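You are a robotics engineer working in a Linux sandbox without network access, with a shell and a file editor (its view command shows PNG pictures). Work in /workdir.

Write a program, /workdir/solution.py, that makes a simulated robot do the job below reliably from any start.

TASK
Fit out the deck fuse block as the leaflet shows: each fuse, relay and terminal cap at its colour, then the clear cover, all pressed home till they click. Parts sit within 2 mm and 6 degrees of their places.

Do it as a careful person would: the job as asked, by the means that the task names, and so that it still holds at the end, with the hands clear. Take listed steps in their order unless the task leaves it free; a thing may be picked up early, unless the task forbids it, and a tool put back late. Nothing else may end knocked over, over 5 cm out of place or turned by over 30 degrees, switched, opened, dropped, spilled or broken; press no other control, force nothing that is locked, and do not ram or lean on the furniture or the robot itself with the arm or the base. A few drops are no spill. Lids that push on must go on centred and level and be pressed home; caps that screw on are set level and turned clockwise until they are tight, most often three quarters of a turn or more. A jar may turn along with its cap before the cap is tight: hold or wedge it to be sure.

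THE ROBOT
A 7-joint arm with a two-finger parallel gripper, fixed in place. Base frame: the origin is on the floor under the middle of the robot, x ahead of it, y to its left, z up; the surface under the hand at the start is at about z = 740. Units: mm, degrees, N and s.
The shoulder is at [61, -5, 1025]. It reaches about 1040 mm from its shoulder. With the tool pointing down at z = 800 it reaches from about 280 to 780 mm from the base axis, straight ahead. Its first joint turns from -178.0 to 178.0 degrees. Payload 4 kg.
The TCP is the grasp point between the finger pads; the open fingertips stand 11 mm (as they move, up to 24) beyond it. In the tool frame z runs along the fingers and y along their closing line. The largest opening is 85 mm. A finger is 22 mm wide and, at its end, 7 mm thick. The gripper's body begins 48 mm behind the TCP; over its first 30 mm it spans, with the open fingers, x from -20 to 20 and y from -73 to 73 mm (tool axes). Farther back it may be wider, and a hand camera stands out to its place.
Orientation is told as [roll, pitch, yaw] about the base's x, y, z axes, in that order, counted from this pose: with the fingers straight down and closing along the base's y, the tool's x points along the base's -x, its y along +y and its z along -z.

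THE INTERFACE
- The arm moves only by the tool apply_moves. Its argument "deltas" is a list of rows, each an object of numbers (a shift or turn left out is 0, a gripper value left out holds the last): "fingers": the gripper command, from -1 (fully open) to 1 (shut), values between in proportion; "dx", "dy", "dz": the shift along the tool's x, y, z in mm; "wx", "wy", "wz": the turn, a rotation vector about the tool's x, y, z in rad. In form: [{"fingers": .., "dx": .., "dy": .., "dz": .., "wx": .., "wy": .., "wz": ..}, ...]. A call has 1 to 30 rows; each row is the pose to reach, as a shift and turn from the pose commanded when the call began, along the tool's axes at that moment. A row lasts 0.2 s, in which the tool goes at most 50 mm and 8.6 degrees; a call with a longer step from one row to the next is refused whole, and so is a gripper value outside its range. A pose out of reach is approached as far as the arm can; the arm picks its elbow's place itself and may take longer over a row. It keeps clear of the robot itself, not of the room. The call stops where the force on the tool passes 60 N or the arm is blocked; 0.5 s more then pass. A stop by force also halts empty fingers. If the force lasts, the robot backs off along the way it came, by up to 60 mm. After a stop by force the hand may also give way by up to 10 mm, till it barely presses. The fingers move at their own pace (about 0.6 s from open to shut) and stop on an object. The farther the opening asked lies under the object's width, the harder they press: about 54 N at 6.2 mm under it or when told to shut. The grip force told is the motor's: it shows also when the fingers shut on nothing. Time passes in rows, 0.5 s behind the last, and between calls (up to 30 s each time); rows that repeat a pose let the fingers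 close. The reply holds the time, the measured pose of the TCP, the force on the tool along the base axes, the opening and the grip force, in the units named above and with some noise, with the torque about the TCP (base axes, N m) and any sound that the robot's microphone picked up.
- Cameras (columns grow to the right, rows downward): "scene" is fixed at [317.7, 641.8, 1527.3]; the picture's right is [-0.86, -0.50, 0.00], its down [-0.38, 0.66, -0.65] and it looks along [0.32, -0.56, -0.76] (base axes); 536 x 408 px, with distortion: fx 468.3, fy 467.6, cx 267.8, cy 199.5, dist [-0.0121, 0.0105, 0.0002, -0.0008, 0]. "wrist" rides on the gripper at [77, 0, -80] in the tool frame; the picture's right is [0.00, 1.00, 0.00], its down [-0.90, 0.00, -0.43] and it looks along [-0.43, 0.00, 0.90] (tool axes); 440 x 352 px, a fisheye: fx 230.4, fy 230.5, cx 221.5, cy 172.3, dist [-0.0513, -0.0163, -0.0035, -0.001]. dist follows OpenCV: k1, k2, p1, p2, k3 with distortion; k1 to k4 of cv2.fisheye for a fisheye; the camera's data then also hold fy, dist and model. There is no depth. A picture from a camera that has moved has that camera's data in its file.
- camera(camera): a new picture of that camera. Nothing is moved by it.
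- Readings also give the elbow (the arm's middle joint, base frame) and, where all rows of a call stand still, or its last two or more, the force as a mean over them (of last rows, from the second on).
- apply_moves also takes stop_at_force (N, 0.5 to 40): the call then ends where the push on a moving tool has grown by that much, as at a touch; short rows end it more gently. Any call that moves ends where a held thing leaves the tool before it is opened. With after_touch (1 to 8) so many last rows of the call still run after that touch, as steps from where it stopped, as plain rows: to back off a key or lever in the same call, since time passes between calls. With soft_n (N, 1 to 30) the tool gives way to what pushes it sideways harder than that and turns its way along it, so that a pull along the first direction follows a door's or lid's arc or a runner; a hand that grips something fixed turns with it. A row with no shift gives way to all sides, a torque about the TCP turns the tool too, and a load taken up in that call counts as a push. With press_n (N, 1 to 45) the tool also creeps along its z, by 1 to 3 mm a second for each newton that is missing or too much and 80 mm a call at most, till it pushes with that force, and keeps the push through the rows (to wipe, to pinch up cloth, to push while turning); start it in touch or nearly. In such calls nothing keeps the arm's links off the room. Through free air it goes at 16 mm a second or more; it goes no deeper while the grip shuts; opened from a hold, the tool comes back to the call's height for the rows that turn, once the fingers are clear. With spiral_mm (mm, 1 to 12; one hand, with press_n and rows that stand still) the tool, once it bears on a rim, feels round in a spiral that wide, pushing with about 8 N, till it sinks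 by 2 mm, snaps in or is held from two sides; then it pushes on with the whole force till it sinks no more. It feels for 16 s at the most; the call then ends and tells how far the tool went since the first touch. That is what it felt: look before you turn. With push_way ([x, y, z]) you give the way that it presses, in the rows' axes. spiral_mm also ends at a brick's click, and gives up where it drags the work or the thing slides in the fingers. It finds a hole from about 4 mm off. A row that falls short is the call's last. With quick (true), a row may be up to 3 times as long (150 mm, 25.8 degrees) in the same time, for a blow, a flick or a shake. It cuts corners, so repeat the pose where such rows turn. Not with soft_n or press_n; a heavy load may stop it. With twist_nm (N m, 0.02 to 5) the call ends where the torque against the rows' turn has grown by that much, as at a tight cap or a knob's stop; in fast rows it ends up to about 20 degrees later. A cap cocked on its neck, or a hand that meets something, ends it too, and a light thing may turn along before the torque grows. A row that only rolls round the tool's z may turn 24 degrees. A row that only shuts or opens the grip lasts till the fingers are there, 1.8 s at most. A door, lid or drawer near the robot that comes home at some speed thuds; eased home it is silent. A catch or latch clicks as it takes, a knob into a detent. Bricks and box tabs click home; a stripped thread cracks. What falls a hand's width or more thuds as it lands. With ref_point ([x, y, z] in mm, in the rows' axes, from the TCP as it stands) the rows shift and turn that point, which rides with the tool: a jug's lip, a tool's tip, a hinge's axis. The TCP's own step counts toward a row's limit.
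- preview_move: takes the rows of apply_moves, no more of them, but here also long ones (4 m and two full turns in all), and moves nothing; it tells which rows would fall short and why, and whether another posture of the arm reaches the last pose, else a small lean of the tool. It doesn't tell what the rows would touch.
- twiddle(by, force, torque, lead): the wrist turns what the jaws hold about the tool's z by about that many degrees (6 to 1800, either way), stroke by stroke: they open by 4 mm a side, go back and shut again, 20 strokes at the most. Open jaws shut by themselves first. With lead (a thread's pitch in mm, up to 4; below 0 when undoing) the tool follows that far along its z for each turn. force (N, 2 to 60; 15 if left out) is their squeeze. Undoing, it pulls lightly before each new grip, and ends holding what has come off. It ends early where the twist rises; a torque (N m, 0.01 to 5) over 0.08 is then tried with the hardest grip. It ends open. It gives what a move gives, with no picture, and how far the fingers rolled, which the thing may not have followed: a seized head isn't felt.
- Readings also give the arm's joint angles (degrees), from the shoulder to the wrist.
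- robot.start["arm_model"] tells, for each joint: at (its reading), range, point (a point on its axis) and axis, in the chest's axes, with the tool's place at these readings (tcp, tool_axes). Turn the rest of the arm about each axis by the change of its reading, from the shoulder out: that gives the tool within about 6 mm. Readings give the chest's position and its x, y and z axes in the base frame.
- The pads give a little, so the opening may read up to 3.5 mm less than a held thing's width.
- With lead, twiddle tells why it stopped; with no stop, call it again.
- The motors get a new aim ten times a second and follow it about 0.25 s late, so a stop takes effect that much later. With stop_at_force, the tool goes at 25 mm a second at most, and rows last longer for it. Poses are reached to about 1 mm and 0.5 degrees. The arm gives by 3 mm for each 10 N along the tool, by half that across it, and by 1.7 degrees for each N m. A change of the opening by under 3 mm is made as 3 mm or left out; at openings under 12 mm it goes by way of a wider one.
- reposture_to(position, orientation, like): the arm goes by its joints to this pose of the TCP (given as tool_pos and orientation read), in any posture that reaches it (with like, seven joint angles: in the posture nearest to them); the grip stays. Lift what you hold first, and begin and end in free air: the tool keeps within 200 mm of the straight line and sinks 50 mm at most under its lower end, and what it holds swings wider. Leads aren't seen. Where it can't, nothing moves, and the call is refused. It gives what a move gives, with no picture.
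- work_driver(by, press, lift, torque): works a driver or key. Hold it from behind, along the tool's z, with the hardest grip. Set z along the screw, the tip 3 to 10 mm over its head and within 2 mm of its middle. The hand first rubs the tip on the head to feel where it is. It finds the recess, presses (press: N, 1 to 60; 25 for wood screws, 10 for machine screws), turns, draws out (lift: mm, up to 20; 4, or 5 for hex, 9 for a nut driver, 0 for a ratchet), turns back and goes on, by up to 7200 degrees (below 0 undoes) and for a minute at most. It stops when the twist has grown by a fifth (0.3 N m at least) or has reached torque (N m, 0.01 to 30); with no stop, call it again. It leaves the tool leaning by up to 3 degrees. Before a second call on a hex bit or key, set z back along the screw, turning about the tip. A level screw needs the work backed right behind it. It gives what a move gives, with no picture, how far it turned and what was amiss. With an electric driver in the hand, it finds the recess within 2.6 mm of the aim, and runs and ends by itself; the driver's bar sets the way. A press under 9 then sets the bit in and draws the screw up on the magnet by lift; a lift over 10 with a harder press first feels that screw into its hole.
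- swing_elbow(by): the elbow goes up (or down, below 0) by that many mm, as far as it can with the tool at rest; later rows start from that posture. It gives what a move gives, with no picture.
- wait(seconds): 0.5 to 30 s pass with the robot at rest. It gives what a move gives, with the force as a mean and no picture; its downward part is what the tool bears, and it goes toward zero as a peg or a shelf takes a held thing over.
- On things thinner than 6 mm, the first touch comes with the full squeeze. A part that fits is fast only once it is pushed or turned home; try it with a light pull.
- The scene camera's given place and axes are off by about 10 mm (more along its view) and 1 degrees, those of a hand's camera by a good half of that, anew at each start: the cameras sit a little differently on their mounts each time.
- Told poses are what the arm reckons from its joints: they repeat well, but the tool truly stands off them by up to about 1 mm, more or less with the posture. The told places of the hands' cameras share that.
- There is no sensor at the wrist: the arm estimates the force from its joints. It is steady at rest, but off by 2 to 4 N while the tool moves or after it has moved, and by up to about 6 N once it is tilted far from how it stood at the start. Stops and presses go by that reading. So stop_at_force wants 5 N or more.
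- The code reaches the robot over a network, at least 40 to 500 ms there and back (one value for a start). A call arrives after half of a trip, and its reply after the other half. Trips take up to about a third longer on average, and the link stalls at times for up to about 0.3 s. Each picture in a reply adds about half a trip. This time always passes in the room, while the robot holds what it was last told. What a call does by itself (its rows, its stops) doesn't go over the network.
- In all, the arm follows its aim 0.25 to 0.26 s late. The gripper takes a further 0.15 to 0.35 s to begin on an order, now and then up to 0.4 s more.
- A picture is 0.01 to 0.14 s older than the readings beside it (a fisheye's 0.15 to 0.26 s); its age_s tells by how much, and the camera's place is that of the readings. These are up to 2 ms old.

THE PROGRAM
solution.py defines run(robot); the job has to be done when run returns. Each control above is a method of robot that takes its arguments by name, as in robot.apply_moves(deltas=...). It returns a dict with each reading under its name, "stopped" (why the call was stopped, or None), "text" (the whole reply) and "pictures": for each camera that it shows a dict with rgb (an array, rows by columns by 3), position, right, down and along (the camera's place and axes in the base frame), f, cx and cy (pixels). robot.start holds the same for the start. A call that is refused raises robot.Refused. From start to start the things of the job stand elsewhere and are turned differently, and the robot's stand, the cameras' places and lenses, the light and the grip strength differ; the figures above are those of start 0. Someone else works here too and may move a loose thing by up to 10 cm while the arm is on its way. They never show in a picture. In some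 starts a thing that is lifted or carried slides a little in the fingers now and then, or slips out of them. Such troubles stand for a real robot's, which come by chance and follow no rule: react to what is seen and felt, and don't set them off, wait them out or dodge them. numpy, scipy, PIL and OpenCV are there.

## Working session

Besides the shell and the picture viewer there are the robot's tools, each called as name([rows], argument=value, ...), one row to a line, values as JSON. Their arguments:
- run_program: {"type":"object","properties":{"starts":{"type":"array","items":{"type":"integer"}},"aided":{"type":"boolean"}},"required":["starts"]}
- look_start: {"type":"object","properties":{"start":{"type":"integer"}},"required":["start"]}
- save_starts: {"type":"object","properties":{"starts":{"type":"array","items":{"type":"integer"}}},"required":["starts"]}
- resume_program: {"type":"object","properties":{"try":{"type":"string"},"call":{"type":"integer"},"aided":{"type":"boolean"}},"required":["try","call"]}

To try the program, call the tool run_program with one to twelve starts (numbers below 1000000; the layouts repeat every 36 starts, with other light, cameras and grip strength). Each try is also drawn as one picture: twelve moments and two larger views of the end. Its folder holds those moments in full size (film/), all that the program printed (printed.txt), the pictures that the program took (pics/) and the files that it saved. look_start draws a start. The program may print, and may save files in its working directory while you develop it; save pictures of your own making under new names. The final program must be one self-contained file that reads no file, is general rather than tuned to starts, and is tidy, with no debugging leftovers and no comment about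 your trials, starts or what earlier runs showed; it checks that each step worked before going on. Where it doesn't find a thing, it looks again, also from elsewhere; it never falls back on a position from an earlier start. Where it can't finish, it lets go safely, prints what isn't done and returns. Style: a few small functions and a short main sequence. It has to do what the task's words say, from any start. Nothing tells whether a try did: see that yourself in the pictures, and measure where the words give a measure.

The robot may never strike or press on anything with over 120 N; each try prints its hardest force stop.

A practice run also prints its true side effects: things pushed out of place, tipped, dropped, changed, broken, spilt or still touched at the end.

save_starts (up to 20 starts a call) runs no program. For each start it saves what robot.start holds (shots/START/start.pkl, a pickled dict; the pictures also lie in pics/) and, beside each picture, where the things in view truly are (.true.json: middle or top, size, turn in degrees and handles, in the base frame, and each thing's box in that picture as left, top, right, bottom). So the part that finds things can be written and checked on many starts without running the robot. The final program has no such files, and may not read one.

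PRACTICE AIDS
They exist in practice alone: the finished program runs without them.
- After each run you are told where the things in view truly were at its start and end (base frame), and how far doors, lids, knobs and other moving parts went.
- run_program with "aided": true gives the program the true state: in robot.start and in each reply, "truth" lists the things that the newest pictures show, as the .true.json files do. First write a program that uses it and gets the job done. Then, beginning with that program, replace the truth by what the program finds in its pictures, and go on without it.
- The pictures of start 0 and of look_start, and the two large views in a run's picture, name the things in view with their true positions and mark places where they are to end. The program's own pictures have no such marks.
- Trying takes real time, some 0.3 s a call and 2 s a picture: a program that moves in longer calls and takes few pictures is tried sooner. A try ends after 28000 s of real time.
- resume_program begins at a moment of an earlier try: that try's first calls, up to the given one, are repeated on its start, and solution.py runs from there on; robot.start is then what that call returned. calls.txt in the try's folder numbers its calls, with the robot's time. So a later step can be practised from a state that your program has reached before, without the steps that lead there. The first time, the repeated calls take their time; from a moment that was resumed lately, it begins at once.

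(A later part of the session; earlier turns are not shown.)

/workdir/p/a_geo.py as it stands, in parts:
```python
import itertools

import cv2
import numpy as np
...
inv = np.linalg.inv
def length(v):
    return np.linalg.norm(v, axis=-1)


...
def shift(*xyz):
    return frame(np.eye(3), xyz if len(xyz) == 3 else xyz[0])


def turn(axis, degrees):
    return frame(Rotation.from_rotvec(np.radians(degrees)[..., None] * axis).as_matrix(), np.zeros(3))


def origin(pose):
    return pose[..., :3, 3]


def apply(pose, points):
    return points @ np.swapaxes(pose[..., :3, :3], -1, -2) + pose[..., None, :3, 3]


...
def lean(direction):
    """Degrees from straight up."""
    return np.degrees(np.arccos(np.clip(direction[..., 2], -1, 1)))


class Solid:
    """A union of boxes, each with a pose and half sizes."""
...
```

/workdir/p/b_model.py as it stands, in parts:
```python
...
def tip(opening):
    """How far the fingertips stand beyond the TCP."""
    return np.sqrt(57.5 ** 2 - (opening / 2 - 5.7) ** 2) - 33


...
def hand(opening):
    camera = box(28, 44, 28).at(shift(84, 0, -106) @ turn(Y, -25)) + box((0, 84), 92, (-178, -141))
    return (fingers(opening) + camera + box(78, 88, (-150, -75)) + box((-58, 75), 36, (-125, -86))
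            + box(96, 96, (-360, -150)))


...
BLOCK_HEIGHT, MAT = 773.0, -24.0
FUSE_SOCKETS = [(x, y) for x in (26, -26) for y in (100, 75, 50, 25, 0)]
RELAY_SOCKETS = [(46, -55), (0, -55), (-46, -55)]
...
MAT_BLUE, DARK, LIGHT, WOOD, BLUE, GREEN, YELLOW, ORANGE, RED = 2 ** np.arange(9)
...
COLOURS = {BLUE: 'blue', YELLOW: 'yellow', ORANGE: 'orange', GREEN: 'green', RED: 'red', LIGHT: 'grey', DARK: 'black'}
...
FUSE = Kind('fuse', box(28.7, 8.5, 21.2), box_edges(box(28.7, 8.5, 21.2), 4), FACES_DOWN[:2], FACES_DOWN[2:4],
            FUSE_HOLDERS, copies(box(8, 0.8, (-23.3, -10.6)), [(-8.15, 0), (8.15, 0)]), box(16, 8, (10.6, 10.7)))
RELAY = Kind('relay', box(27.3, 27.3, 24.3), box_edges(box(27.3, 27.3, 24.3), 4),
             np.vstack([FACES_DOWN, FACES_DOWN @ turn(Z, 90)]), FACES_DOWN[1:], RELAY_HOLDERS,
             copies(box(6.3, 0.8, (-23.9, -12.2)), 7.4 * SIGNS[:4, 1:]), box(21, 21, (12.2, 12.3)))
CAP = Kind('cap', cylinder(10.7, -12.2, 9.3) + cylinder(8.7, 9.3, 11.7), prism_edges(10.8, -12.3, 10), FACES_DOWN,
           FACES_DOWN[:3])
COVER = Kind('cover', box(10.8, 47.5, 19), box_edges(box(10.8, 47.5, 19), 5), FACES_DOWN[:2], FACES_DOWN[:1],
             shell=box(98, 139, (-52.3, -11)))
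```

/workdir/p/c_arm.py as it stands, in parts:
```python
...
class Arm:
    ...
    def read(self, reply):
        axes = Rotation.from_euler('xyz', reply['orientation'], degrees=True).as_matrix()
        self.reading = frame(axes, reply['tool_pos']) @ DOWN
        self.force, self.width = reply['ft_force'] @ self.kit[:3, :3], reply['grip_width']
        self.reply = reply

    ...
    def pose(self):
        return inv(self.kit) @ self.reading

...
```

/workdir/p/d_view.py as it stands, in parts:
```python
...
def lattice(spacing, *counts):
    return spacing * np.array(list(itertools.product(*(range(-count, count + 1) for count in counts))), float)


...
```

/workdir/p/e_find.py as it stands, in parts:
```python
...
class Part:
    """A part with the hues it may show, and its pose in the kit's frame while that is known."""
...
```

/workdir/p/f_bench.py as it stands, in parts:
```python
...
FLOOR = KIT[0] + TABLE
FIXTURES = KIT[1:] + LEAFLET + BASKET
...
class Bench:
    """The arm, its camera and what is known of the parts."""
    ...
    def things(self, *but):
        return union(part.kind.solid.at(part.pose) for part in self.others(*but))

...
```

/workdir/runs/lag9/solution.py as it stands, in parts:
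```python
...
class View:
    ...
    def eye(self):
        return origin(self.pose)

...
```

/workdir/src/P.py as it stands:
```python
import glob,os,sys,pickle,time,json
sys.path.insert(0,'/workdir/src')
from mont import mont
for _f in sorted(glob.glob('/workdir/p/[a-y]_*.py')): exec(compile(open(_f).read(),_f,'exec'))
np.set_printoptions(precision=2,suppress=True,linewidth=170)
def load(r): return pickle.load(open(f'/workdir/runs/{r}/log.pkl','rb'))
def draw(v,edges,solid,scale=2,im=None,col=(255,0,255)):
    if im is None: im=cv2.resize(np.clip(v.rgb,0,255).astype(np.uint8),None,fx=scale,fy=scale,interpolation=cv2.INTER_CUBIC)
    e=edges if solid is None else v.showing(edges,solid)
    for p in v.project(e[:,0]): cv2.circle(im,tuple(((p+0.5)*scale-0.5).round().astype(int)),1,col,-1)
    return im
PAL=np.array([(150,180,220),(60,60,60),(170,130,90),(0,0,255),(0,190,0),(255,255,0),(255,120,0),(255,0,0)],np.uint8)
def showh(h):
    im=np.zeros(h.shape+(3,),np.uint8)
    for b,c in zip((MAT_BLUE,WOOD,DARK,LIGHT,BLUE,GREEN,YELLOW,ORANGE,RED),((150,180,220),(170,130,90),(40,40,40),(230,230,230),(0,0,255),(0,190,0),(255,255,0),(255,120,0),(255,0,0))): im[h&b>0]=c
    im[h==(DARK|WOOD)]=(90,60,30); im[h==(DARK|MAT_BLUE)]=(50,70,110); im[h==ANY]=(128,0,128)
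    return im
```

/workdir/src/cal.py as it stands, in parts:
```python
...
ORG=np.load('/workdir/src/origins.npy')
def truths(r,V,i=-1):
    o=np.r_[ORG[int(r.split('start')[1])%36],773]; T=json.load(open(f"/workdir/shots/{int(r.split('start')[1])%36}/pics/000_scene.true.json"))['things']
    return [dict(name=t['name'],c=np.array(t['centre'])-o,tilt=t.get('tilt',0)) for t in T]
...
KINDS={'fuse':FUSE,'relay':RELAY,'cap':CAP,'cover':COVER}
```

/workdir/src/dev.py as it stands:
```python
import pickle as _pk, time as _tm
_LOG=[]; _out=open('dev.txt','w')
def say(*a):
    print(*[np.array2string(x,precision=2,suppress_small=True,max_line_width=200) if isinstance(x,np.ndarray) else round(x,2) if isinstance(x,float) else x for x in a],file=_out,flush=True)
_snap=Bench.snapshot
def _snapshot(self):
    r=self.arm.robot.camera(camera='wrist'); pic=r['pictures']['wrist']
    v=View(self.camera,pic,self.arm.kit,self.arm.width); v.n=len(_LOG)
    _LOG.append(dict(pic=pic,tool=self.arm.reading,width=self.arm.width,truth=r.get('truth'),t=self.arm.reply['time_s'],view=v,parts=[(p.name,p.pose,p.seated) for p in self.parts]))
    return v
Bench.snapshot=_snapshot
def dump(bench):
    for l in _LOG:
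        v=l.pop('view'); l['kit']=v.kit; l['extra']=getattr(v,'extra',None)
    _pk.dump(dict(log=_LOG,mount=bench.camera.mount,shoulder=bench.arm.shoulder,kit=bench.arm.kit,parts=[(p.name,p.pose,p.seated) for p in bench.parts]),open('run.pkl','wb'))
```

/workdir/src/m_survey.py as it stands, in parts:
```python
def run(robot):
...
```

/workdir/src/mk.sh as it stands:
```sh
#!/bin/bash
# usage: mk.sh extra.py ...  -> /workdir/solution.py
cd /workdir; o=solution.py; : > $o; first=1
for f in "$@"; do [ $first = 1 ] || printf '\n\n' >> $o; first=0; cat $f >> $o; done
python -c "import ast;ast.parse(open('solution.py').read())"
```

run_program(starts=[1,2,3,4,5,7,8,10,13,15,17,18], aided=true)

```text
start 1: the program ran to its end; ended at 86 s after 54 calls; force stops 0; side effects: none; picture: runs/015_start1/film.png
truly, at the start (base frame, mm): blue maxi fuse middle [478.0, -11.0, 753.0], turned -128.0 degrees; blue maxi fuse middle [580.0, 36.0, 767.0], turned -90.0 degrees; yellow maxi fuse middle [548.0, 130.0, 753.0], turned 29.0 degrees; yellow maxi fuse middle [580.0, 180.0, 767.0], turned -90.0 degrees; orange maxi fuse middle [510.0, 108.0, 767.0], turned -90.0 degrees; orange maxi fuse middle [580.0, 108.0, 767.0], turned -90.0 degrees; green maxi fuse middle [510.0, 144.0, 767.0], turned -90.0 degrees; green maxi fuse middle [580.0, 144.0, 767.0], turned -90.0 degrees; red maxi fuse middle [510.0, 72.0, 767.0], turned -90.0 degrees; red maxi fuse middle [580.0, 72.0, 767.0], turned -90.0 degrees; black plug-in relay middle [706.0, 175.0, 763.0], turned 50.0 degrees; grey plug-in relay middle [670.0, 103.0, 769.0], turned -90.0 degrees; black plug-in relay middle [740.0, 54.0, 763.0], turned -27.0 degrees; red terminal cap middle [528.0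, -356.0, 761.0], turned -136.0 degrees; black terminal cap middle [512.0, -492.0, 761.0], turned -108.0 degrees; clear fuse cover middle [635.0, -415.0, 780.0], turned -90.0 degrees
truly, at the end (base frame, mm): blue maxi fuse middle [478.0, -11.0, 753.0], turned -128.0 degrees; blue maxi fuse middle [580.0, 36.0, 767.0], turned -90.0 degrees; yellow maxi fuse middle [548.0, 130.0, 753.0], turned 29.0 degrees; yellow maxi fuse middle [580.0, 180.0, 767.0], turned -90.0 degrees; orange maxi fuse middle [510.0, 108.0, 767.0], turned -90.0 degrees; orange maxi fuse middle [580.0, 108.0, 767.0], turned -90.0 degrees; green maxi fuse middle [510.0, 144.0, 767.0], turned -90.0 degrees; green maxi fuse middle [580.0, 144.0, 767.0], turned -90.0 degrees; red maxi fuse middle [510.0, 72.0, 767.0], turned -90.0 degrees; red maxi fuse middle [580.0, 72.0, 767.0], turned -90.0 degrees; black plug-in relay middle [706.0, 175.0, 763.0], turned 50.0 degrees; grey plug-in relay middle [670.0, 103.0, 769.0], turned -90.0 degrees; black plug-in relay middle [740.0, 54.0, 763.0], turned -27.0 degrees; red terminal cap middle [528.0, -356.0, 761.0], turned -136.0 degrees; black terminal cap middle [512.0, -492.0, 761.0], turned -108.0 degrees; clear fuse cover middle [635.0, -415.0, 780.0], turned -90.0 degrees
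0 [] 294 86.1

start 2: the program ran to its end; ended at 87 s after 54 calls; force stops 0; side effects: none; picture: runs/015_start2/film.png
truly, at the start (base frame, mm): blue maxi fuse middle [554.0, -46.0, 753.0], turned -142.0 degrees; blue maxi fuse middle [630.0, 36.0, 767.0], turned -90.0 degrees; yellow maxi fuse middle [548.0, 204.0, 753.0], turned 177.0 degrees; yellow maxi fuse middle [630.0, 180.0, 767.0], turned -90.0 degrees; orange maxi fuse middle [560.0, 108.0, 767.0], turned -90.0 degrees; orange maxi fuse middle [630.0, 108.0, 767.0], turned -90.0 degrees; green maxi fuse middle [560.0, 144.0, 767.0], turned -90.0 degrees; green maxi fuse middle [630.0, 144.0, 767.0], turned -90.0 degrees; red maxi fuse middle [550.0, 27.0, 767.0], turned -90.0 degrees; red maxi fuse middle [630.0, 72.0, 767.0], turned -90.0 degrees; black plug-in relay middle [682.0, 152.0, 763.0], turned -48.0 degrees; grey plug-in relay middle [720.0, 103.0, 769.0], turned -90.0 degrees; black plug-in relay middle [799.0, 6.0, 763.0], turned 8.0 degrees; red terminal cap middle [557.0, -314.0, 761.0], turned -180.0 degrees; black terminal cap middle [590.0, -407.0, 761.0], turned 44.0 degrees; clear fuse cover middle [733.0, -428.0, 780.0], turned -13.0 degrees
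truly, at the end (base frame, mm): blue maxi fuse middle [554.0, -46.0, 753.0], turned -142.0 degrees; blue maxi fuse middle [630.0, 36.0, 767.0], turned -90.0 degrees; yellow maxi fuse middle [548.0, 204.0, 753.0], turned 177.0 degrees; yellow maxi fuse middle [630.0, 180.0, 767.0], turned -90.0 degrees; orange maxi fuse middle [560.0, 108.0, 767.0], turned -90.0 degrees; orange maxi fuse middle [630.0, 108.0, 767.0], turned -90.0 degrees; green maxi fuse middle [560.0, 144.0, 767.0], turned -90.0 degrees; green maxi fuse middle [630.0, 144.0, 767.0], turned -90.0 degrees; red maxi fuse middle [550.0, 27.0, 767.0], turned -90.0 degrees; red maxi fuse middle [630.0, 72.0, 767.0], turned -90.0 degrees; black plug-in relay middle [682.0, 152.0, 763.0], turned -48.0 degrees; grey plug-in relay middle [720.0, 103.0, 769.0], turned -90.0 degrees; red terminal cap middle [557.0, -314.0, 761.0], turned -180.0 degrees; black terminal cap middle [590.0, -407.0, 761.0], turned 44.0 degrees; clear fuse cover middle [733.0, -428.0, 780.0], turned -13.0 degrees; teal crew t-shirt middle [622.0, 406.0, 774.0], its own corners (two of the hem, then the upper outer ends) [[588.0, 295.0, 751.0], [679.0, 401.0, 746.0], [665.0, 414.0, 758.0], [548.0, 367.0, 745.0]], the middle of its top edge [651.0, 469.0, 749.0], 19% lying open
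0 [] 296 86.3

start 3: the program ran to its end; ended at 98 s after 54 calls; force stops 0; side effects: none; picture: runs/015_start3/film.png
truly, at the start (base frame, mm): blue maxi fuse middle [510.0, -64.0, 767.0], turned -90.0 degrees; blue maxi fuse middle [600.0, -87.0, 753.0], turned 1.0 degrees; yellow maxi fuse middle [478.0, 135.0, 753.0], turned 25.0 degrees; yellow maxi fuse middle [580.0, 80.0, 767.0], turned -90.0 degrees; orange maxi fuse middle [510.0, 8.0, 767.0], turned -90.0 degrees; orange maxi fuse middle [580.0, 8.0, 767.0], turned -90.0 degrees; green maxi fuse middle [564.0, 147.0, 753.0], turned 20.0 degrees; green maxi fuse middle [580.0, 44.0, 767.0], turned -90.0 degrees; red maxi fuse middle [510.0, -28.0, 767.0], turned -90.0 degrees; red maxi fuse middle [580.0, -28.0, 767.0], turned -90.0 degrees; black plug-in relay middle [649.0, 156.0, 763.0], turned 64.0 degrees; grey plug-in relay middle [670.0, 3.0, 769.0], turned -90.0 degrees; black plug-in relay middle [670.0, -59.0, 769.0], turned -90.0 degrees; red terminal cap middle [498.0, -392.0, 761.0], turned 19.0 degrees; black terminal cap middle [543.0, -525.0, 761.0], turned 127.0 degrees; clear fuse cover middle [635.0, -515.0, 780.0], turned -90.0 degrees
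truly, at the end (base frame, mm): blue maxi fuse middle [510.0, -64.0, 767.0], turned -90.0 degrees; blue maxi fuse middle [600.0, -87.0, 753.0], turned 1.0 degrees; yellow maxi fuse middle [478.0, 135.0, 753.0], turned 25.0 degrees; yellow maxi fuse middle [580.0, 80.0, 767.0], turned -90.0 degrees; orange maxi fuse middle [510.0, 8.0, 767.0], turned -90.0 degrees; orange maxi fuse middle [580.0, 8.0, 767.0], turned -90.0 degrees; green maxi fuse middle [564.0, 147.0, 753.0], turned 20.0 degrees; green maxi fuse middle [580.0, 44.0, 767.0], turned -90.0 degrees; red maxi fuse middle [510.0, -28.0, 767.0], turned -90.0 degrees; red maxi fuse middle [580.0, -28.0, 767.0], turned -90.0 degrees; black plug-in relay middle [649.0, 156.0, 763.0], turned 64.0 degrees; grey plug-in relay middle [670.0, 3.0, 769.0], turned -90.0 degrees; black plug-in relay middle [670.0, -59.0, 769.0], turned -90.0 degrees; teal crew t-shirt middle [572.0, 306.0, 774.0], its own corners (two of the hem, then the upper outer ends) [[538.0, 195.0, 751.0], [629.0, 301.0, 746.0], [615.0, 314.0, 758.0], [498.0, 267.0, 745.0]], the middle of its top edge [601.0, 369.0, 749.0], 19% lying open; white washing basket middle [580.0, 298.0, 770.0], turned 0.0 degrees; fuse kit board middle [595.0, -255.0, 751.0], turned -90.0 degrees
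0 [] 300 97.1

start 4: the program ran to its end; ended at 87 s after 54 calls; force stops 0; side effects: none; picture: runs/015_start4/film.png
truly, at the start (base frame, mm): blue maxi fuse middle [560.0, 136.0, 767.0], turned -90.0 degrees; blue maxi fuse middle [631.0, 108.0, 753.0], turned -44.0 degrees; yellow maxi fuse middle [526.0, 282.0, 753.0], turned -70.0 degrees; yellow maxi fuse middle [596.0, 268.0, 753.0], turned -70.0 degrees; orange maxi fuse middle [560.0, 208.0, 767.0], turned -90.0 degrees; orange maxi fuse middle [630.0, 208.0, 767.0], turned -90.0 degrees; green maxi fuse middle [568.0, 337.0, 753.0], turned 109.0 degrees; green maxi fuse middle [630.0, 244.0, 767.0], turned -90.0 degrees; red maxi fuse middle [560.0, 172.0, 767.0], turned -90.0 degrees; red maxi fuse middle [630.0, 172.0, 767.0], turned -90.0 degrees; black plug-in relay middle [684.0, 278.0, 763.0], turned 0.0 degrees; grey plug-in relay middle [720.0, 203.0, 769.0], turned -90.0 degrees; black plug-in relay middle [796.0, 166.0, 763.0], turned -46.0 degrees; red terminal cap middle [540.0, -198.0, 761.0], turned 36.0 degrees; black terminal cap middle [527.0, -303.0, 761.0], turned 0.0 degrees; clear fuse cover middle [744.0, -326.0, 780.0], turned -119.0 degrees
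truly, at the end (base frame, mm): blue maxi fuse middle [560.0, 136.0, 767.0], turned -90.0 degrees; blue maxi fuse middle [631.0, 108.0, 753.0], turned -44.0 degrees; yellow maxi fuse middle [526.0, 282.0, 753.0], turned -70.0 degrees; yellow maxi fuse middle [596.0, 268.0, 753.0], turned -70.0 degrees; orange maxi fuse middle [560.0, 208.0, 767.0], turned -90.0 degrees; orange maxi fuse middle [630.0, 208.0, 767.0], turned -90.0 degrees; green maxi fuse middle [568.0, 337.0, 753.0], turned 109.0 degrees; green maxi fuse middle [630.0, 244.0, 767.0], turned -90.0 degrees; red maxi fuse middle [560.0, 172.0, 767.0], turned -90.0 degrees; red maxi fuse middle [630.0, 172.0, 767.0], turned -90.0 degrees; black plug-in relay middle [684.0, 278.0, 763.0], turned 0.0 degrees; grey plug-in relay middle [720.0, 203.0, 769.0], turned -90.0 degrees; black plug-in relay middle [796.0, 166.0, 763.0], turned -46.0 degrees; red terminal cap middle [540.0, -198.0, 761.0], turned 36.0 degrees; black terminal cap middle [527.0, -303.0, 761.0], turned 0.0 degrees; clear fuse cover middle [744.0, -326.0, 780.0], turned -119.0 degrees
0 [] 279 86.2

start 5: the program ran to its end; ended at 99 s after 54 calls; force stops 0; side effects: none; picture: runs/015_start5/film.png
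truly, at the start (base frame, mm): blue maxi fuse middle [480.0, 12.0, 753.0], turned -19.0 degrees; blue maxi fuse middle [580.0, 36.0, 767.0], turned -90.0 degrees; yellow maxi fuse middle [510.0, 180.0, 767.0], turned -90.0 degrees; yellow maxi fuse middle [580.0, 180.0, 767.0], turned -90.0 degrees; orange maxi fuse middle [510.0, 108.0, 767.0], turned -90.0 degrees; orange maxi fuse middle [580.0, 108.0, 767.0], turned -90.0 degrees; green maxi fuse middle [510.0, 144.0, 767.0], turned -90.0 degrees; green maxi fuse middle [580.0, 144.0, 767.0], turned -90.0 degrees; red maxi fuse middle [511.0, -45.0, 753.0], turned 99.0 degrees; red maxi fuse middle [580.0, 72.0, 767.0], turned -90.0 degrees; black plug-in relay middle [670.0, 165.0, 769.0], turned -90.0 degrees; grey plug-in relay middle [708.0, 102.0, 763.0], turned 7.0 degrees; black plug-in relay middle [670.0, 41.0, 769.0], turned -90.0 degrees; red terminal cap middle [531.0, -387.0, 761.0], turned -52.0 degrees; black terminal cap middle [532.0, -454.0, 761.0], turned -96.0 degrees; clear fuse cover middle [685.0, -457.0, 780.0], turned -134.0 degrees
truly, at the end (base frame, mm): blue maxi fuse middle [480.0, 12.0, 753.0], turned -19.0 degrees; blue maxi fuse middle [580.0, 36.0, 767.0], turned -90.0 degrees; yellow maxi fuse middle [510.0, 180.0, 767.0], turned -90.0 degrees; yellow maxi fuse middle [580.0, 180.0, 767.0], turned -90.0 degrees; orange maxi fuse middle [510.0, 108.0, 767.0], turned -90.0 degrees; orange maxi fuse middle [580.0, 108.0, 767.0], turned -90.0 degrees; green maxi fuse middle [510.0, 144.0, 767.0], turned -90.0 degrees; green maxi fuse middle [580.0, 144.0, 767.0], turned -90.0 degrees; red maxi fuse middle [511.0, -45.0, 753.0], turned 99.0 degrees; red maxi fuse middle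 [580.0, 72.0, 767.0], turned -90.0 degrees; black plug-in relay middle [670.0, 165.0, 769.0], turned -90.0 degrees; grey plug-in relay middle [708.0, 102.0, 763.0], turned 7.0 degrees; black plug-in relay middle [670.0, 41.0, 769.0], turned -90.0 degrees; red terminal cap middle [531.0, -387.0, 761.0], turned -52.0 degrees; black terminal cap middle [532.0, -454.0, 761.0], turned -96.0 degrees; clear fuse cover middle [685.0, -457.0, 780.0], turned -134.0 degrees
0 [] 311 98.6

start 7: the program ran to its end; ended at 78 s after 54 calls; force stops 0; side effects: none; picture: runs/015_start7/film.png
truly, at the start (base frame, mm): blue maxi fuse middle [484.0, -117.0, 753.0], turned -45.0 degrees; blue maxi fuse middle [580.0, -14.0, 767.0], turned -90.0 degrees; yellow maxi fuse middle [510.0, 130.0, 767.0], turned -90.0 degrees; yellow maxi fuse middle [580.0, 130.0, 767.0], turned -90.0 degrees; orange maxi fuse middle [510.0, 58.0, 767.0], turned -90.0 degrees; orange maxi fuse middle [580.0, 58.0, 767.0], turned -90.0 degrees; green maxi fuse middle [510.0, 94.0, 767.0], turned -90.0 degrees; green maxi fuse middle [580.0, 94.0, 767.0], turned -90.0 degrees; red maxi fuse middle [487.0, -45.0, 753.0], turned 160.0 degrees; red maxi fuse middle [580.0, 22.0, 767.0], turned -90.0 degrees; black plug-in relay middle [660.0, 145.0, 763.0], turned 3.0 degrees; grey plug-in relay middle [635.0, 57.0, 763.0], turned -35.0 degrees; black plug-in relay middle [720.0, -5.0, 763.0], turned 99.0 degrees; red terminal cap middle [558.0, -386.0, 761.0], turned 21.0 degrees; black terminal cap middle [516.0, -456.0, 761.0], turned 114.0 degrees; clear fuse cover middle [689.0, -460.0, 780.0], turned 66.0 degrees
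truly, at the end (base frame, mm): blue maxi fuse middle [484.0, -117.0, 753.0], turned -45.0 degrees; blue maxi fuse middle [580.0, -14.0, 767.0], turned -90.0 degrees; yellow maxi fuse middle [510.0, 130.0, 767.0], turned -90.0 degrees; yellow maxi fuse middle [580.0, 130.0, 767.0], turned -90.0 degrees; orange maxi fuse middle [510.0, 58.0, 767.0], turned -90.0 degrees; orange maxi fuse middle [580.0, 58.0, 767.0], turned -90.0 degrees; green maxi fuse middle [510.0, 94.0, 767.0], turned -90.0 degrees; green maxi fuse middle [580.0, 94.0, 767.0], turned -90.0 degrees; red maxi fuse middle [487.0, -45.0, 753.0], turned 160.0 degrees; red maxi fuse middle [580.0, 22.0, 767.0], turned -90.0 degrees; black plug-in relay middle [660.0, 145.0, 763.0], turned 3.0 degrees; grey plug-in relay middle [635.0, 57.0, 763.0], turned -35.0 degrees; black plug-in relay middle [720.0, -5.0, 763.0], turned 99.0 degrees; red terminal cap middle [558.0, -386.0, 761.0], turned 21.0 degrees; black terminal cap middle [516.0, -456.0, 761.0], turned 114.0 degrees; teal crew t-shirt middle [572.0, 356.0, 774.0], its own corners (two of the hem, then the upper outer ends) [[538.0, 245.0, 751.0], [629.0, 351.0, 746.0], [615.0, 364.0, 758.0], [498.0, 317.0, 745.0]], the middle of its top edge [601.0, 419.0, 749.0], 19% lying open
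0 [] 298 77.7

start 8: the program ran to its end; ended at 83 s after 54 calls; force stops 0; side effects: none; picture: runs/015_start8/film.png
truly, at the start (base frame, mm): blue maxi fuse middle [497.0, -11.0, 753.0], turned -131.0 degrees; blue maxi fuse middle [580.0, 36.0, 767.0], turned -90.0 degrees; yellow maxi fuse middle [547.0, 199.0, 753.0], turned -35.0 degrees; yellow maxi fuse middle [569.0, 251.0, 753.0], turned 35.0 degrees; orange maxi fuse middle [510.0, 108.0, 767.0], turned -90.0 degrees; orange maxi fuse middle [580.0, 108.0, 767.0], turned -90.0 degrees; green maxi fuse middle [498.0, 207.0, 753.0], turned 4.0 degrees; green maxi fuse middle [577.0, 160.0, 761.0], turned 90.0 degrees; red maxi fuse middle [510.0, 72.0, 767.0], turned -90.0 degrees; red maxi fuse middle [580.0, 72.0, 767.0], turned -90.0 degrees; black plug-in relay middle [670.0, 165.0, 769.0], turned -90.0 degrees; grey plug-in relay middle [670.0, 103.0, 769.0], turned -90.0 degrees; black plug-in relay middle [736.0, 48.0, 763.0], turned 56.0 degrees; red terminal cap middle [491.0, -253.0, 761.0], turned 157.0 degrees; black terminal cap middle [493.0, -430.0, 761.0], turned 83.0 degrees; clear fuse cover middle [640.0, -457.0, 780.0], turned 109.0 degrees
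truly, at the end (base frame, mm): blue maxi fuse middle [497.0, -11.0, 753.0], turned -131.0 degrees; blue maxi fuse middle [580.0, 36.0, 767.0], turned -90.0 degrees; yellow maxi fuse middle [547.0, 199.0, 753.0], turned -35.0 degrees; yellow maxi fuse middle [569.0, 251.0, 753.0], turned 35.0 degrees; orange maxi fuse middle [510.0, 108.0, 767.0], turned -90.0 degrees; orange maxi fuse middle [580.0, 108.0, 767.0], turned -90.0 degrees; green maxi fuse middle [498.0, 207.0, 753.0], turned 4.0 degrees; green maxi fuse middle [577.0, 160.0, 761.0], turned 90.0 degrees; red maxi fuse middle [510.0, 72.0, 767.0], turned -90.0 degrees; red maxi fuse middle [580.0, 72.0, 767.0], turned -90.0 degrees; black plug-in relay middle [670.0, 165.0, 769.0], turned -90.0 degrees; grey plug-in relay middle [670.0, 103.0, 769.0], turned -90.0 degrees; red terminal cap middle [491.0, -253.0, 761.0], turned 157.0 degrees; clear fuse cover middle [640.0, -457.0, 780.0], turned 109.0 degrees; teal crew t-shirt middle [572.0, 406.0, 774.0], its own corners (two of the hem, then the upper outer ends) [[538.0, 295.0, 751.0], [629.0, 401.0, 746.0], [615.0, 414.0, 758.0], [498.0, 367.0, 745.0]], the middle of its top edge [601.0, 469.0, 749.0], 19% lying open; white washing basket middle [580.0, 398.0, 770.0], turned 0.0 degrees
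0 [] 309 82.6

start 10: the program ran to its end; ended at 88 s after 54 calls; force stops 0; side effects: none; picture: runs/015_start10/film.png
truly, at the start (base frame, mm): blue maxi fuse middle [529.0, -37.0, 753.0], turned 91.0 degrees; blue maxi fuse middle [635.0, 12.0, 753.0], turned -178.0 degrees; yellow maxi fuse middle [518.0, 191.0, 753.0], turned 65.0 degrees; yellow maxi fuse middle [630.0, 180.0, 767.0], turned -90.0 degrees; orange maxi fuse middle [560.0, 108.0, 767.0], turned -90.0 degrees; orange maxi fuse middle [630.0, 108.0, 767.0], turned -90.0 degrees; green maxi fuse middle [560.0, 144.0, 767.0], turned -90.0 degrees; green maxi fuse middle [630.0, 144.0, 767.0], turned -90.0 degrees; red maxi fuse middle [556.0, 12.0, 753.0], turned 168.0 degrees; red maxi fuse middle [630.0, 72.0, 767.0], turned -90.0 degrees; black plug-in relay middle [756.0, 152.0, 763.0], turned -73.0 degrees; grey plug-in relay middle [720.0, 103.0, 769.0], turned -90.0 degrees; black plug-in relay middle [720.0, 41.0, 769.0], turned -90.0 degrees; red terminal cap middle [565.0, -262.0, 761.0], turned -100.0 degrees; black terminal cap middle [560.0, -425.0, 761.0], turned -90.0 degrees; clear fuse cover middle [715.0, -465.0, 780.0], turned 38.0 degrees
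truly, at the end (base frame, mm): blue maxi fuse middle [529.0, -37.0, 753.0], turned 91.0 degrees; yellow maxi fuse middle [518.0, 191.0, 753.0], turned 65.0 degrees; yellow maxi fuse middle [630.0, 180.0, 767.0], turned -90.0 degrees; orange maxi fuse middle [560.0, 108.0, 767.0], turned -90.0 degrees; orange maxi fuse middle [630.0, 108.0, 767.0], turned -90.0 degrees; green maxi fuse middle [560.0, 144.0, 767.0], turned -90.0 degrees; green maxi fuse middle [630.0, 144.0, 767.0], turned -90.0 degrees; red maxi fuse middle [556.0, 12.0, 753.0], turned 168.0 degrees; red maxi fuse middle [630.0, 72.0, 767.0], turned -90.0 degrees; black plug-in relay middle [756.0, 152.0, 763.0], turned -73.0 degrees; grey plug-in relay middle [720.0, 103.0, 769.0], turned -90.0 degrees; red terminal cap middle [565.0, -262.0, 761.0], turned -100.0 degrees; black terminal cap middle [560.0, -425.0, 761.0], turned -90.0 degrees; clear fuse cover middle [715.0, -465.0, 780.0], turned 38.0 degrees; teal crew t-shirt middle [622.0, 406.0, 774.0], its own corners (two of the hem, then the upper outer ends) [[588.0, 295.0, 751.0], [679.0, 401.0, 746.0], [665.0, 414.0, 758.0], [548.0, 367.0, 745.0]], the middle of its top edge [651.0, 469.0, 749.0], 19% lying open; white washing basket middle [630.0, 398.0, 770.0], turned 0.0 degrees
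0 [] 301 87.3

start 13: the program ran to its end; ended at 93 s after 54 calls; force stops 0; side effects: none; picture: runs/015_start13/film.png
truly, at the start (base frame, mm): blue maxi fuse middle [503.0, -62.0, 753.0], turned 155.0 degrees; blue maxi fuse middle [571.0, 14.0, 753.0], turned 178.0 degrees; yellow maxi fuse middle [495.0, 203.0, 753.0], turned -180.0 degrees; yellow maxi fuse middle [580.0, 180.0, 767.0], turned -90.0 degrees; orange maxi fuse middle [510.0, 108.0, 767.0], turned -90.0 degrees; orange maxi fuse middle [580.0, 108.0, 767.0], turned -90.0 degrees; green maxi fuse middle [510.0, 144.0, 767.0], turned -90.0 degrees; green maxi fuse middle [580.0, 144.0, 767.0], turned -90.0 degrees; red maxi fuse middle [475.0, 20.0, 753.0], turned -49.0 degrees; red maxi fuse middle [525.0, 7.0, 753.0], turned -98.0 degrees; black plug-in relay middle [671.0, 213.0, 763.0], turned -12.0 degrees; grey plug-in relay middle [670.0, 103.0, 769.0], turned -90.0 degrees; black plug-in relay middle [709.0, 55.0, 763.0], turned -138.0 degrees; red terminal cap middle [486.0, -343.0, 761.0], turned -31.0 degrees; black terminal cap middle [503.0, -471.0, 761.0], turned 156.0 degrees; clear fuse cover middle [641.0, -438.0, 780.0], turned 113.0 degrees
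truly, at the end (base frame, mm): blue maxi fuse middle [503.0, -62.0, 753.0], turned 155.0 degrees; blue maxi fuse middle [571.0, 14.0, 753.0], turned 178.0 degrees; yellow maxi fuse middle [495.0, 203.0, 753.0], turned -180.0 degrees; yellow maxi fuse middle [580.0, 180.0, 767.0], turned -90.0 degrees; orange maxi fuse middle [510.0, 108.0, 767.0], turned -90.0 degrees; orange maxi fuse middle [580.0, 108.0, 767.0], turned -90.0 degrees; green maxi fuse middle [510.0, 144.0, 767.0], turned -90.0 degrees; green maxi fuse middle [580.0, 144.0, 767.0], turned -90.0 degrees; red maxi fuse middle [475.0, 20.0, 753.0], turned -49.0 degrees; red maxi fuse middle [525.0, 7.0, 753.0], turned -98.0 degrees; black plug-in relay middle [671.0, 213.0, 763.0], turned -12.0 degrees; grey plug-in relay middle [670.0, 103.0, 769.0], turned -90.0 degrees; black plug-in relay middle [709.0, 55.0, 763.0], turned -138.0 degrees; red terminal cap middle [486.0, -343.0, 761.0], turned -31.0 degrees; black terminal cap middle [503.0, -471.0, 761.0], turned 156.0 degrees; clear fuse cover middle [641.0, -438.0, 780.0], turned 113.0 degrees
0 [] 330 92.0

start 15: the program ran to its end; ended at 163 s after 94 calls; force stops 0; side effects: none; picture: runs/015_start15/film.png
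truly, at the start (base frame, mm): blue maxi fuse middle [526.0, 98.0, 753.0], turned -106.0 degrees; blue maxi fuse middle [630.0, 86.0, 767.0], turned -90.0 degrees; yellow maxi fuse middle [523.0, 190.0, 753.0], turned -43.0 degrees; yellow maxi fuse middle [614.0, 295.0, 753.0], turned 60.0 degrees; orange maxi fuse middle [519.0, 150.0, 753.0], turned 89.0 degrees; orange maxi fuse middle [630.0, 158.0, 767.0], turned -90.0 degrees; green maxi fuse middle [526.0, 264.0, 753.0], turned 4.0 degrees; green maxi fuse middle [668.0, 196.0, 753.0], turned -178.0 degrees; red maxi fuse middle [598.0, 101.0, 753.0], turned 21.0 degrees; red maxi fuse middle [630.0, 122.0, 767.0], turned -90.0 degrees; black plug-in relay middle [717.0, 272.0, 763.0], turned -13.0 degrees; grey plug-in relay middle [720.0, 153.0, 769.0], turned -90.0 degrees; black plug-in relay middle [720.0, 91.0, 769.0], turned -90.0 degrees; red terminal cap middle [538.0, -331.0, 761.0], turned 155.0 degrees; black terminal cap middle [586.0, -412.0, 761.0], turned 64.0 degrees; clear fuse cover middle [704.0, -347.0, 780.0], turned -26.0 degrees
truly, at the end (base frame, mm): blue maxi fuse middle [526.0, 98.0, 753.0], turned -106.0 degrees; blue maxi fuse middle [630.0, 86.0, 767.0], turned -90.0 degrees; yellow maxi fuse middle [523.0, 190.0, 753.0], turned -43.0 degrees; yellow maxi fuse middle [614.0, 295.0, 753.0], turned 60.0 degrees; orange maxi fuse middle [519.0, 150.0, 753.0], turned 89.0 degrees; orange maxi fuse middle [630.0, 158.0, 767.0], turned -90.0 degrees; green maxi fuse middle [526.0, 264.0, 753.0], turned 4.0 degrees; green maxi fuse middle [670.0, 227.0, 753.0], turned -8.0 degrees; red maxi fuse middle [598.0, 101.0, 753.0], turned 21.0 degrees; red maxi fuse middle [630.0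, 122.0, 767.0], turned -90.0 degrees; black plug-in relay middle [717.0, 272.0, 763.0], turned -13.0 degrees; grey plug-in relay middle [720.0, 153.0, 769.0], turned -90.0 degrees; black plug-in relay middle [720.0, 91.0, 769.0], turned -90.0 degrees; red terminal cap middle [538.0, -331.0, 761.0], turned 155.0 degrees; black terminal cap middle [586.0, -412.0, 761.0], turned 64.0 degrees; clear fuse cover middle [704.0, -347.0, 780.0], turned -26.0 degrees
0 ['green fuse'] 299 77.3
1 [] 379 162.5

start 17: the program ran to its end; ended at 101 s after 54 calls; force stops 0; side effects: none; picture: runs/015_start17/film.png
truly, at the start (base frame, mm): blue maxi fuse middle [560.0, -64.0, 767.0], turned -90.0 degrees; blue maxi fuse middle [630.0, -64.0, 767.0], turned -90.0 degrees; yellow maxi fuse middle [529.0, 102.0, 753.0], turned 54.0 degrees; yellow maxi fuse middle [604.0, 104.0, 753.0], turned 84.0 degrees; orange maxi fuse middle [595.0, 29.0, 753.0], turned -137.0 degrees; orange maxi fuse middle [630.0, 8.0, 767.0], turned -90.0 degrees; green maxi fuse middle [584.0, 141.0, 753.0], turned 14.0 degrees; green maxi fuse middle [656.0, 138.0, 753.0], turned -131.0 degrees; red maxi fuse middle [560.0, -28.0, 767.0], turned -90.0 degrees; red maxi fuse middle [630.0, -28.0, 767.0], turned -90.0 degrees; black plug-in relay middle [750.0, 95.0, 763.0], turned 65.0 degrees; grey plug-in relay middle [687.0, 29.0, 763.0], turned 35.0 degrees; black plug-in relay middle [757.0, -76.0, 763.0], turned -119.0 degrees; red terminal cap middle [579.0, -448.0, 761.0], turned -57.0 degrees; black terminal cap middle [529.0, -519.0, 761.0], turned -32.0 degrees; clear fuse cover middle [685.0, -515.0, 780.0], turned -90.0 degrees
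truly, at the end (base frame, mm): blue maxi fuse middle [560.0, -64.0, 767.0], turned -90.0 degrees; blue maxi fuse middle [630.0, -64.0, 767.0], turned -90.0 degrees; yellow maxi fuse middle [529.0, 102.0, 753.0], turned 54.0 degrees; yellow maxi fuse middle [604.0, 104.0, 753.0], turned 84.0 degrees; orange maxi fuse middle [595.0, 29.0, 753.0], turned -137.0 degrees; orange maxi fuse middle [630.0, 8.0, 767.0], turned -90.0 degrees; green maxi fuse middle [584.0, 141.0, 753.0], turned 14.0 degrees; green maxi fuse middle [656.0, 138.0, 753.0], turned -131.0 degrees; red maxi fuse middle [560.0, -28.0, 767.0], turned -90.0 degrees; red maxi fuse middle [630.0, -28.0, 767.0], turned -90.0 degrees; black plug-in relay middle [750.0, 95.0, 763.0], turned 65.0 degrees; grey plug-in relay middle [687.0, 29.0, 763.0], turned 35.0 degrees; black plug-in relay middle [757.0, -76.0, 763.0], turned -119.0 degrees; red terminal cap middle [579.0, -448.0, 761.0], turned -57.0 degrees; black terminal cap middle [529.0, -519.0, 761.0], turned -32.0 degrees; clear fuse cover middle [685.0, -515.0, 780.0], turned -90.0 degrees
0 [] 303 100.3

start 18: the program ran to its end; ended at 105 s after 54 calls; force stops 0; side effects: none; picture: runs/015_start18/film.png
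truly, at the start (base frame, mm): blue maxi fuse middle [497.0, 58.0, 753.0], turned -17.0 degrees; blue maxi fuse middle [580.0, 86.0, 767.0], turned -90.0 degrees; yellow maxi fuse middle [504.0, 283.0, 753.0], turned -10.0 degrees; yellow maxi fuse middle [589.0, 263.0, 753.0], turned -90.0 degrees; orange maxi fuse middle [510.0, 158.0, 767.0], turned -90.0 degrees; orange maxi fuse middle [615.0, 178.0, 753.0], turned -96.0 degrees; green maxi fuse middle [510.0, 194.0, 767.0], turned -90.0 degrees; green maxi fuse middle [560.0, 214.0, 761.0], turned -89.0 degrees; red maxi fuse middle [510.0, 122.0, 767.0], turned -90.0 degrees; red maxi fuse middle [580.0, 122.0, 767.0], turned -90.0 degrees; black plug-in relay middle [709.0, 264.0, 763.0], turned -106.0 degrees; grey plug-in relay middle [670.0, 153.0, 769.0], turned -90.0 degrees; black plug-in relay middle [720.0, 108.0, 763.0], turned 38.0 degrees; red terminal cap middle [510.0, -238.0, 761.0], turned 26.0 degrees; black terminal cap middle [495.0, -410.0, 761.0], turned 158.0 degrees; clear fuse cover middle [673.0, -391.0, 780.0], turned 139.0 degrees
truly, at the end (base frame, mm): blue maxi fuse middle [497.0, 58.0, 753.0], turned -17.0 degrees; yellow maxi fuse middle [504.0, 283.0, 753.0], turned -10.0 degrees; yellow maxi fuse middle [589.0, 263.0, 753.0], turned -90.0 degrees; orange maxi fuse middle [510.0, 158.0, 767.0], turned -90.0 degrees; orange maxi fuse middle [615.0, 178.0, 753.0], turned -96.0 degrees; green maxi fuse middle [510.0, 194.0, 767.0], turned -90.0 degrees; green maxi fuse middle [560.0, 214.0, 761.0], turned -89.0 degrees; red maxi fuse middle [510.0, 122.0, 767.0], turned -90.0 degrees; red maxi fuse middle [580.0, 122.0, 767.0], turned -90.0 degrees; black plug-in relay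 middle [709.0, 264.0, 763.0], turned -106.0 degrees; grey plug-in relay middle [670.0, 153.0, 769.0], turned -90.0 degrees; black plug-in relay middle [720.0, 108.0, 763.0], turned 38.0 degrees; clear fuse cover middle [673.0, -391.0, 780.0], turned 139.0 degrees; teal crew t-shirt middle [572.0, 456.0, 774.0], its own corners (two of the hem, then the upper outer ends) [[538.0, 345.0, 751.0], [629.0, 451.0, 746.0], [615.0, 464.0, 758.0], [498.0, 417.0, 745.0]], the middle of its top edge [601.0, 519.0, 749.0], 19% lying open; white washing basket middle [580.0, 448.0, 770.0], turned 0.0 degrees; fuse kit board middle [595.0, -105.0, 751.0], turned -90.0 degrees
0 [] 313 104.0
```

```bash
cd /workdir
cat > p/g_plan.py <<'E'
# ---------------------------------------------------------------- choosing grips

# The room that each box of the hand needs, and the room beside the part that the open fingers may have.
NEEDS = np.array([0.6, 0.6, 0.6, 0.6, 2, 2, 3, 5, 5, 4, 4, 5])
SLACKS = {4.5: 0.0, 2.2: 1.5}
HOVER, REGRIP_COST = 55.0, 4.0
LAY_DOWN = [(-150, 105), (-150, 35), (-150, -35)]


def grips_across(side, width, wide, high, angles=np.arange(0, 360, 7.5)):
    """Tool poses that close along the side's y on faces of that size, each with its width and a cost."""
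    offsets = np.array(list(itertools.product(np.arange(-12, 13, 3.0), [0], np.arange(-21, 8, 1.5))))
    tools = (turn(Y, angles)[:, None] @ shift(offsets[np.abs(offsets[:, 0]) <= wide])).reshape(-1, 4, 4)
    face = lattice(1 / 13, 6, 0, 6) * (wide, 0, high)
    x, _, z = np.moveaxis(apply(inv(tools), face), -1, 0)
    touched = (np.abs(x) < 10.5) & (z < tip(width) - 0.5) & (z > tip(width) - 37)
    area = touched.mean(1) * max(wide, 8) * high
    middle = touched @ face / np.maximum(touched.sum(1), 1)[:, None]
    costs = 150 / (area + 1) + (middle[:, 0] / 4) ** 2 + (middle[:, 2] / 15) ** 2
    tools, costs = side @ tools[area > 25], costs[area > 25]
    return np.vstack([tools, tools @ turn(Z, 180)]), np.full(2 * len(tools), width), np.tile(costs, 2)


def grips(*sets):
    return tuple(np.concatenate(column) for column in zip(*sets))


ACROSS_X, ACROSS_Y, ACROSS_Z = turn(Z, 90), np.eye(4), turn(X, 90)
GRIPS = {FUSE: grips(grips_across(ACROSS_X, 29.2, 8.9, 21.6), grips_across(ACROSS_Y, 8.9, 29.2, 21.6),
                     grips_across(shift(0, 0, -6.25) @ ACROSS_Z, 34.1, 20, 3.5)),
         RELAY: grips(grips_across(ACROSS_X, 28, 28, 25), grips_across(ACROSS_Y, 28, 28, 25),
                      grips_across(shift(0, 0, -5.7) @ ACROSS_Z, 36.4, 14, 4)),
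         CAP: grips(*(grips_across(turn(Z, angle), 22, 1, 22, np.arange(0, 360, 15.0)) for angle in range(0, 180, 30))),
         COVER: grips(grips_across(ACROSS_X, 12, 48, 20), grips_across(ACROSS_Y, 48, 12, 20))}


def squeeze(gaps):
    """The cost of passing things closely; endless where the hand has less room than it needs."""
    spare = gaps - NEEDS
    return np.where(spare.min(-1) < 0, np.inf, 2 * np.exp(-np.maximum(spare, 0) / 1.5).sum(-1))


def floor_gaps(tools, width):
    return hand(width).gaps(tools, FLOOR, 6)


def hand_cost(tools, widths, slack, things, offsets):
    """For the hand at the tool poses, and shifted from there by each offset along the tool and upward."""
    costs = np.zeros(len(tools))
    for width in np.unique(widths):
        mine = widths == width
        gaps = [hand(width + 2 * slack).gaps(shift(0, 0, up) @ tools[mine] @ shift(0, 0, -back), things, 11)
                for back, up in offsets]
        costs[mine] = squeeze(np.min(gaps, 0)) + np.where((floor_gaps(tools[mine], width) < NEEDS + 0.3).any(1), np.inf, 0)
    return costs


def posture_cost(arm, tools, most):
    slant = lean(-tools[..., :3, 2])
    strain = np.maximum(arm.strain(tools), arm.strain(shift(0, 0, 45) @ tools))
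    return np.where(slant > most, np.inf, 3 * strain + 2.5 * (slant / most) ** 2)


def picks(bench, part, pose, things):
    """The grips that can take the part from this pose: their poses on the part, widths, slacks and costs."""
    holds, widths, costs = GRIPS[part.kind]
    tools = pose @ holds
    keep = (lean(-tools[:, :3, 2]) < 58) & (apply(tools, np.array([[11, 0, 16.], [-11, 0, 16]]))[..., 2].min(1) > MAT - 10)
    holds, widths, tools, costs = holds[keep], widths[keep], tools[keep], costs[keep]
    costs = costs + posture_cost(bench.arm, tools, 58) + 3 * bench.arm.strain(tools @ shift(0, 0, -HOVER))
    keep = np.isfinite(costs)
    holds, widths, tools, costs = holds[keep], widths[keep], tools[keep], costs[keep]
    extra = np.array([cost + hand_cost(tools, widths, slack, things, [(0, 0), (20, 0)]) for slack, cost in SLACKS.items()])
    costs, slacks = costs + extra.min(0), np.array(list(SLACKS))[extra.argmin(0)]
    keep = np.isfinite(costs)
    return holds[keep], widths[keep], slacks[keep], costs[keep]


def both_ways(poses):
    return np.vstack([poses, poses @ turn(Z, 180)])


def places(bench, part, stage, things):
    """Free places for the part: its seats at stage 0, holders at stage 1, and then spots on the mat."""
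    if stage == 0:
        taken = [origin(other.pose) for other in bench.parts if other.seated]
        seats = np.array([seat for seat in part.seats if all(length(origin(seat) - spot) > 15 for spot in taken)])
        return np.vstack([seats @ turn(Z, yaw) for yaw in range(0, 360, 30 if part.kind is CAP else 180)])
    if stage == 1:
        poses = both_ways(part.kind.holders)
    else:
        poses = np.array([shift(x, y, 0) @ turn(Z, yaw) @ rest for x, y in LAY_DOWN for yaw in (0, 90, 180, 270)
                          for rest in part.kind.rests])
        poses = poses[np.abs(poses[:, 0, 2]) < 0.5]
    return poses[part.kind.solid.gaps(poses, things).min(1) > (3 if stage == 1 else 12)]


def moves(bench, choices, targets, things, most_slant):
    """The cheapest moves to some of the targets: the cost, the grip on the part, its width, the slack and the target."""
    holds, widths, slacks, costs = choices
    tools = targets[:, None] @ holds
    t, g = np.nonzero(lean(-tools[..., :3, 2]) < most_slant)
    tools, found = tools[t, g], {}
    totals = costs[g] + posture_cost(bench.arm, tools, most_slant) if len(g) else np.zeros(0)
    order = np.argsort(totals)[:min(np.isfinite(totals).sum(), 8000)]
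    for batch in np.array_split(order, len(order) // 400 + 1):
        if len(batch) == 0 or found and totals[batch[0]] > min(move.cost for move in found.values()):
            break
        full = totals[batch] + hand_cost(tools[batch], widths[g[batch]], 3, things, [(0, 0), (20, 0)])
        for i, cost in zip(batch, full):
            if cost < (found[t[i]].cost if t[i] in found else np.inf):
                found[t[i]] = Move(cost, holds[g[i]], widths[g[i]], slacks[g[i]], targets[t[i]])
    return sorted(found.values(), key=lambda move: move.cost)


def route(bench, part, pose, stages=range(4), without=()):
    """The first move of the cheapest way to a seat, by way of holders and the mat where the grip must change."""
    loose = bench.things(part, *without)
    choices, best = picks(bench, part, pose, FIXTURES + loose), Move(np.inf)
    for stage in stages:
        if best.cost < 3 + REGRIP_COST * stage or len(choices[0]) == 0:
            break
        targets = places(bench, part, stage, loose)
        for move in moves(bench, choices, targets, FIXTURES + loose, 58 if stage else 36)[:3 if stage else 1]:
            if stage and move.cost + REGRIP_COST + 2 < best.cost:
                move.cost += REGRIP_COST + route(bench, part, move.target, range(stage), without).cost
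            elif stage:
                continue
            move.stage = stage
            best = min(best, move, key=lambda move: move.cost)
    return best
E
python - <<'E'
s=open('/workdir/p/g_plan.py').read()
s=s.replace("def grips_across(",'''@dataclass
class Move:
    """A grip (the tool's pose in the part's frame) and the pose that it takes the part to."""
    cost: float
    hold: np.ndarray = None
    width: float = 0
    slack: float = 0
    target: np.ndarray = None
    stage: int = 0


def grips_across(''',1)
open('/workdir/p/g_plan.py','w').write(s)
s=open('/workdir/p/a_geo.py').read()
s=s.replace("import itertools\n","import itertools\nfrom dataclasses import dataclass\n")
open('/workdir/p/a_geo.py','w').write(s)
E
cd src; cat > lay.py <<'E'
from cal import *
CN={v:k for k,v in COLOURS.items()}
class FakeRobot: pass
LAB=dict(zip(FUSE_SOCKETS,(BLUE,YELLOW,ORANGE,GREEN,RED,GREEN,RED,YELLOW,BLUE,ORANGE)))
def seats(p):
    if p.kind is FUSE: return shift(np.array([(x,y,24.1) for (x,y),c in LAB.items() if c==p.colour]))
    if p.kind is RELAY: return shift(np.array([(x,y,25.8) for x,y in RELAY_SOCKETS if (x==0)==(p.colour==LIGHT)]))
    if p.kind is CAP: return shift(np.array([(32 if p.colour==RED else -32,-106,18.5)]))
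    return shift(np.array([(0,50,52.3)]))
def layout(k):
    rb=FakeRobot(); rb.start=pickle.load(open(f'/workdir/shots/{k}/start.pkl','rb')); b=Bench(rb)
    f=sorted(glob.glob(f'/workdir/runs/01[5-6]_start{k}/run.pkl'))
    if f: D=pickle.load(open(f[-1],'rb')); P=[x[:2] for x in D['parts']]
    else:
        f=glob.glob(f'/workdir/runs/01[12]_start{k}/poses.pkl')
        if not f: return None
        P=pickle.load(open(f[0],'rb'))
    b.arm.kit=shift(*ORG[k],773)
    for n,q in P:
        p=Part(KINDS[n.split()[1]],CN[n.split()[0]]); p.pose=q; p.seats=seats(p); b.parts.append(p)
    if k==11:
        b.parts[2].pose=shift(88,200,-10)@turn(X,90); b.parts[14].pose=shift(10,-260,28.3)
    order={FUSE:0,RELAY:1,CAP:2,COVER:3}
    b.parts.sort(key=lambda p:(order[p.kind],list(COLOURS).index(p.colour)*(-1 if p.kind is CAP else 1)))
    return b
E
cat > t23.py <<'E'
from lay import *
for k in (1,2,3,4,5,7,8,10,13,15,17,18):
    b=layout(k); T=truths(f'x_start{k}',None)
    for p in b.parts:
        c=origin(p.pose@shift(0,0,{FUSE:-6.25,RELAY:-5.7,CAP:0,COVER:-21.3}[p.kind]))
        tt=min([t for t in T if t['name'].endswith(p.kind.name) and (p.kind is COVER or t['name'].startswith(p.name.split()[0]))],key=lambda t:length(t['c']-c))
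        dl=abs(lean(p.pose[:3,2])-tt['tilt'])
        if length(c-tt['c'])>1.4 or dl>3: print(k,p.name,origin(p.pose),lean(p.pose[:3,2]).round(1),'err',c-tt['c'],tt['tilt'])
print({k.name:len(g[0]) for k,g in GRIPS.items()})
E
python t23.py
cat > t24.py <<'E'
from lay import *
for k in map(int,sys.argv[1:]):
    b=layout(k)
    if b is None: continue
    out=[]; t=time.time()
    while any(not p.seated for p in b.parts):
        first=[p for p in b.parts if not p.seated][0]; C=[p for p in b.parts if not p.seated and p.name==first.name]
        m,p=min(((route(b,p,p.pose),p) for p in C),key=lambda x:x[0].cost)
        if not np.isfinite(m.cost):
            out.append(f'!!{p.name}@{origin(p.pose).round()}'); p.pose=places(b,p,0,Solid())[0]; p.seated=True; continue
        if m.stage or m.cost>6: out.append(f'{p.name[:3]}{p.kind.name[0]}{m.stage}:{m.cost:.0f}(w{m.width:.0f},{lean(-(p.pose@m.hold)[:3,2]):.0f}>{lean(-(m.target@m.hold)[:3,2]):.0f})')
        p.pose=m.target; p.seated=m.stage==0
    print(k,round(time.time()-t),' '.join(out),flush=True)
E
export OMP_NUM_THREADS=1; timeout 500 python t24.py 0 9
```

```text
15 green fuse [  1.47 331.98 -19.45] 90.0 err [ 2.22 30.84  0.55] 90
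{'fuse': 42480, 'relay': 47936, 'cap': 5760, 'cover': 34552}
0 133 !!yellow fuse@[-81. 331. -19.] !!orange fuse@[-163.  294.  -19.] !!green fuse@[-78. 403. -19.] blar2:18(w36,22>23) blar1:10(w28,38>52) !!black relay@[ 53. 357. -10.]
9 127 !!blue fuse@[-154.  192.  -19.] !!yellow fuse@[-82. 370. -19.] !!green fuse@[-85. 288. -11.] !!green fuse@[-43. 375. -19.] blar2:14(w28,0>0) blar1:9(w28,38>52)
```

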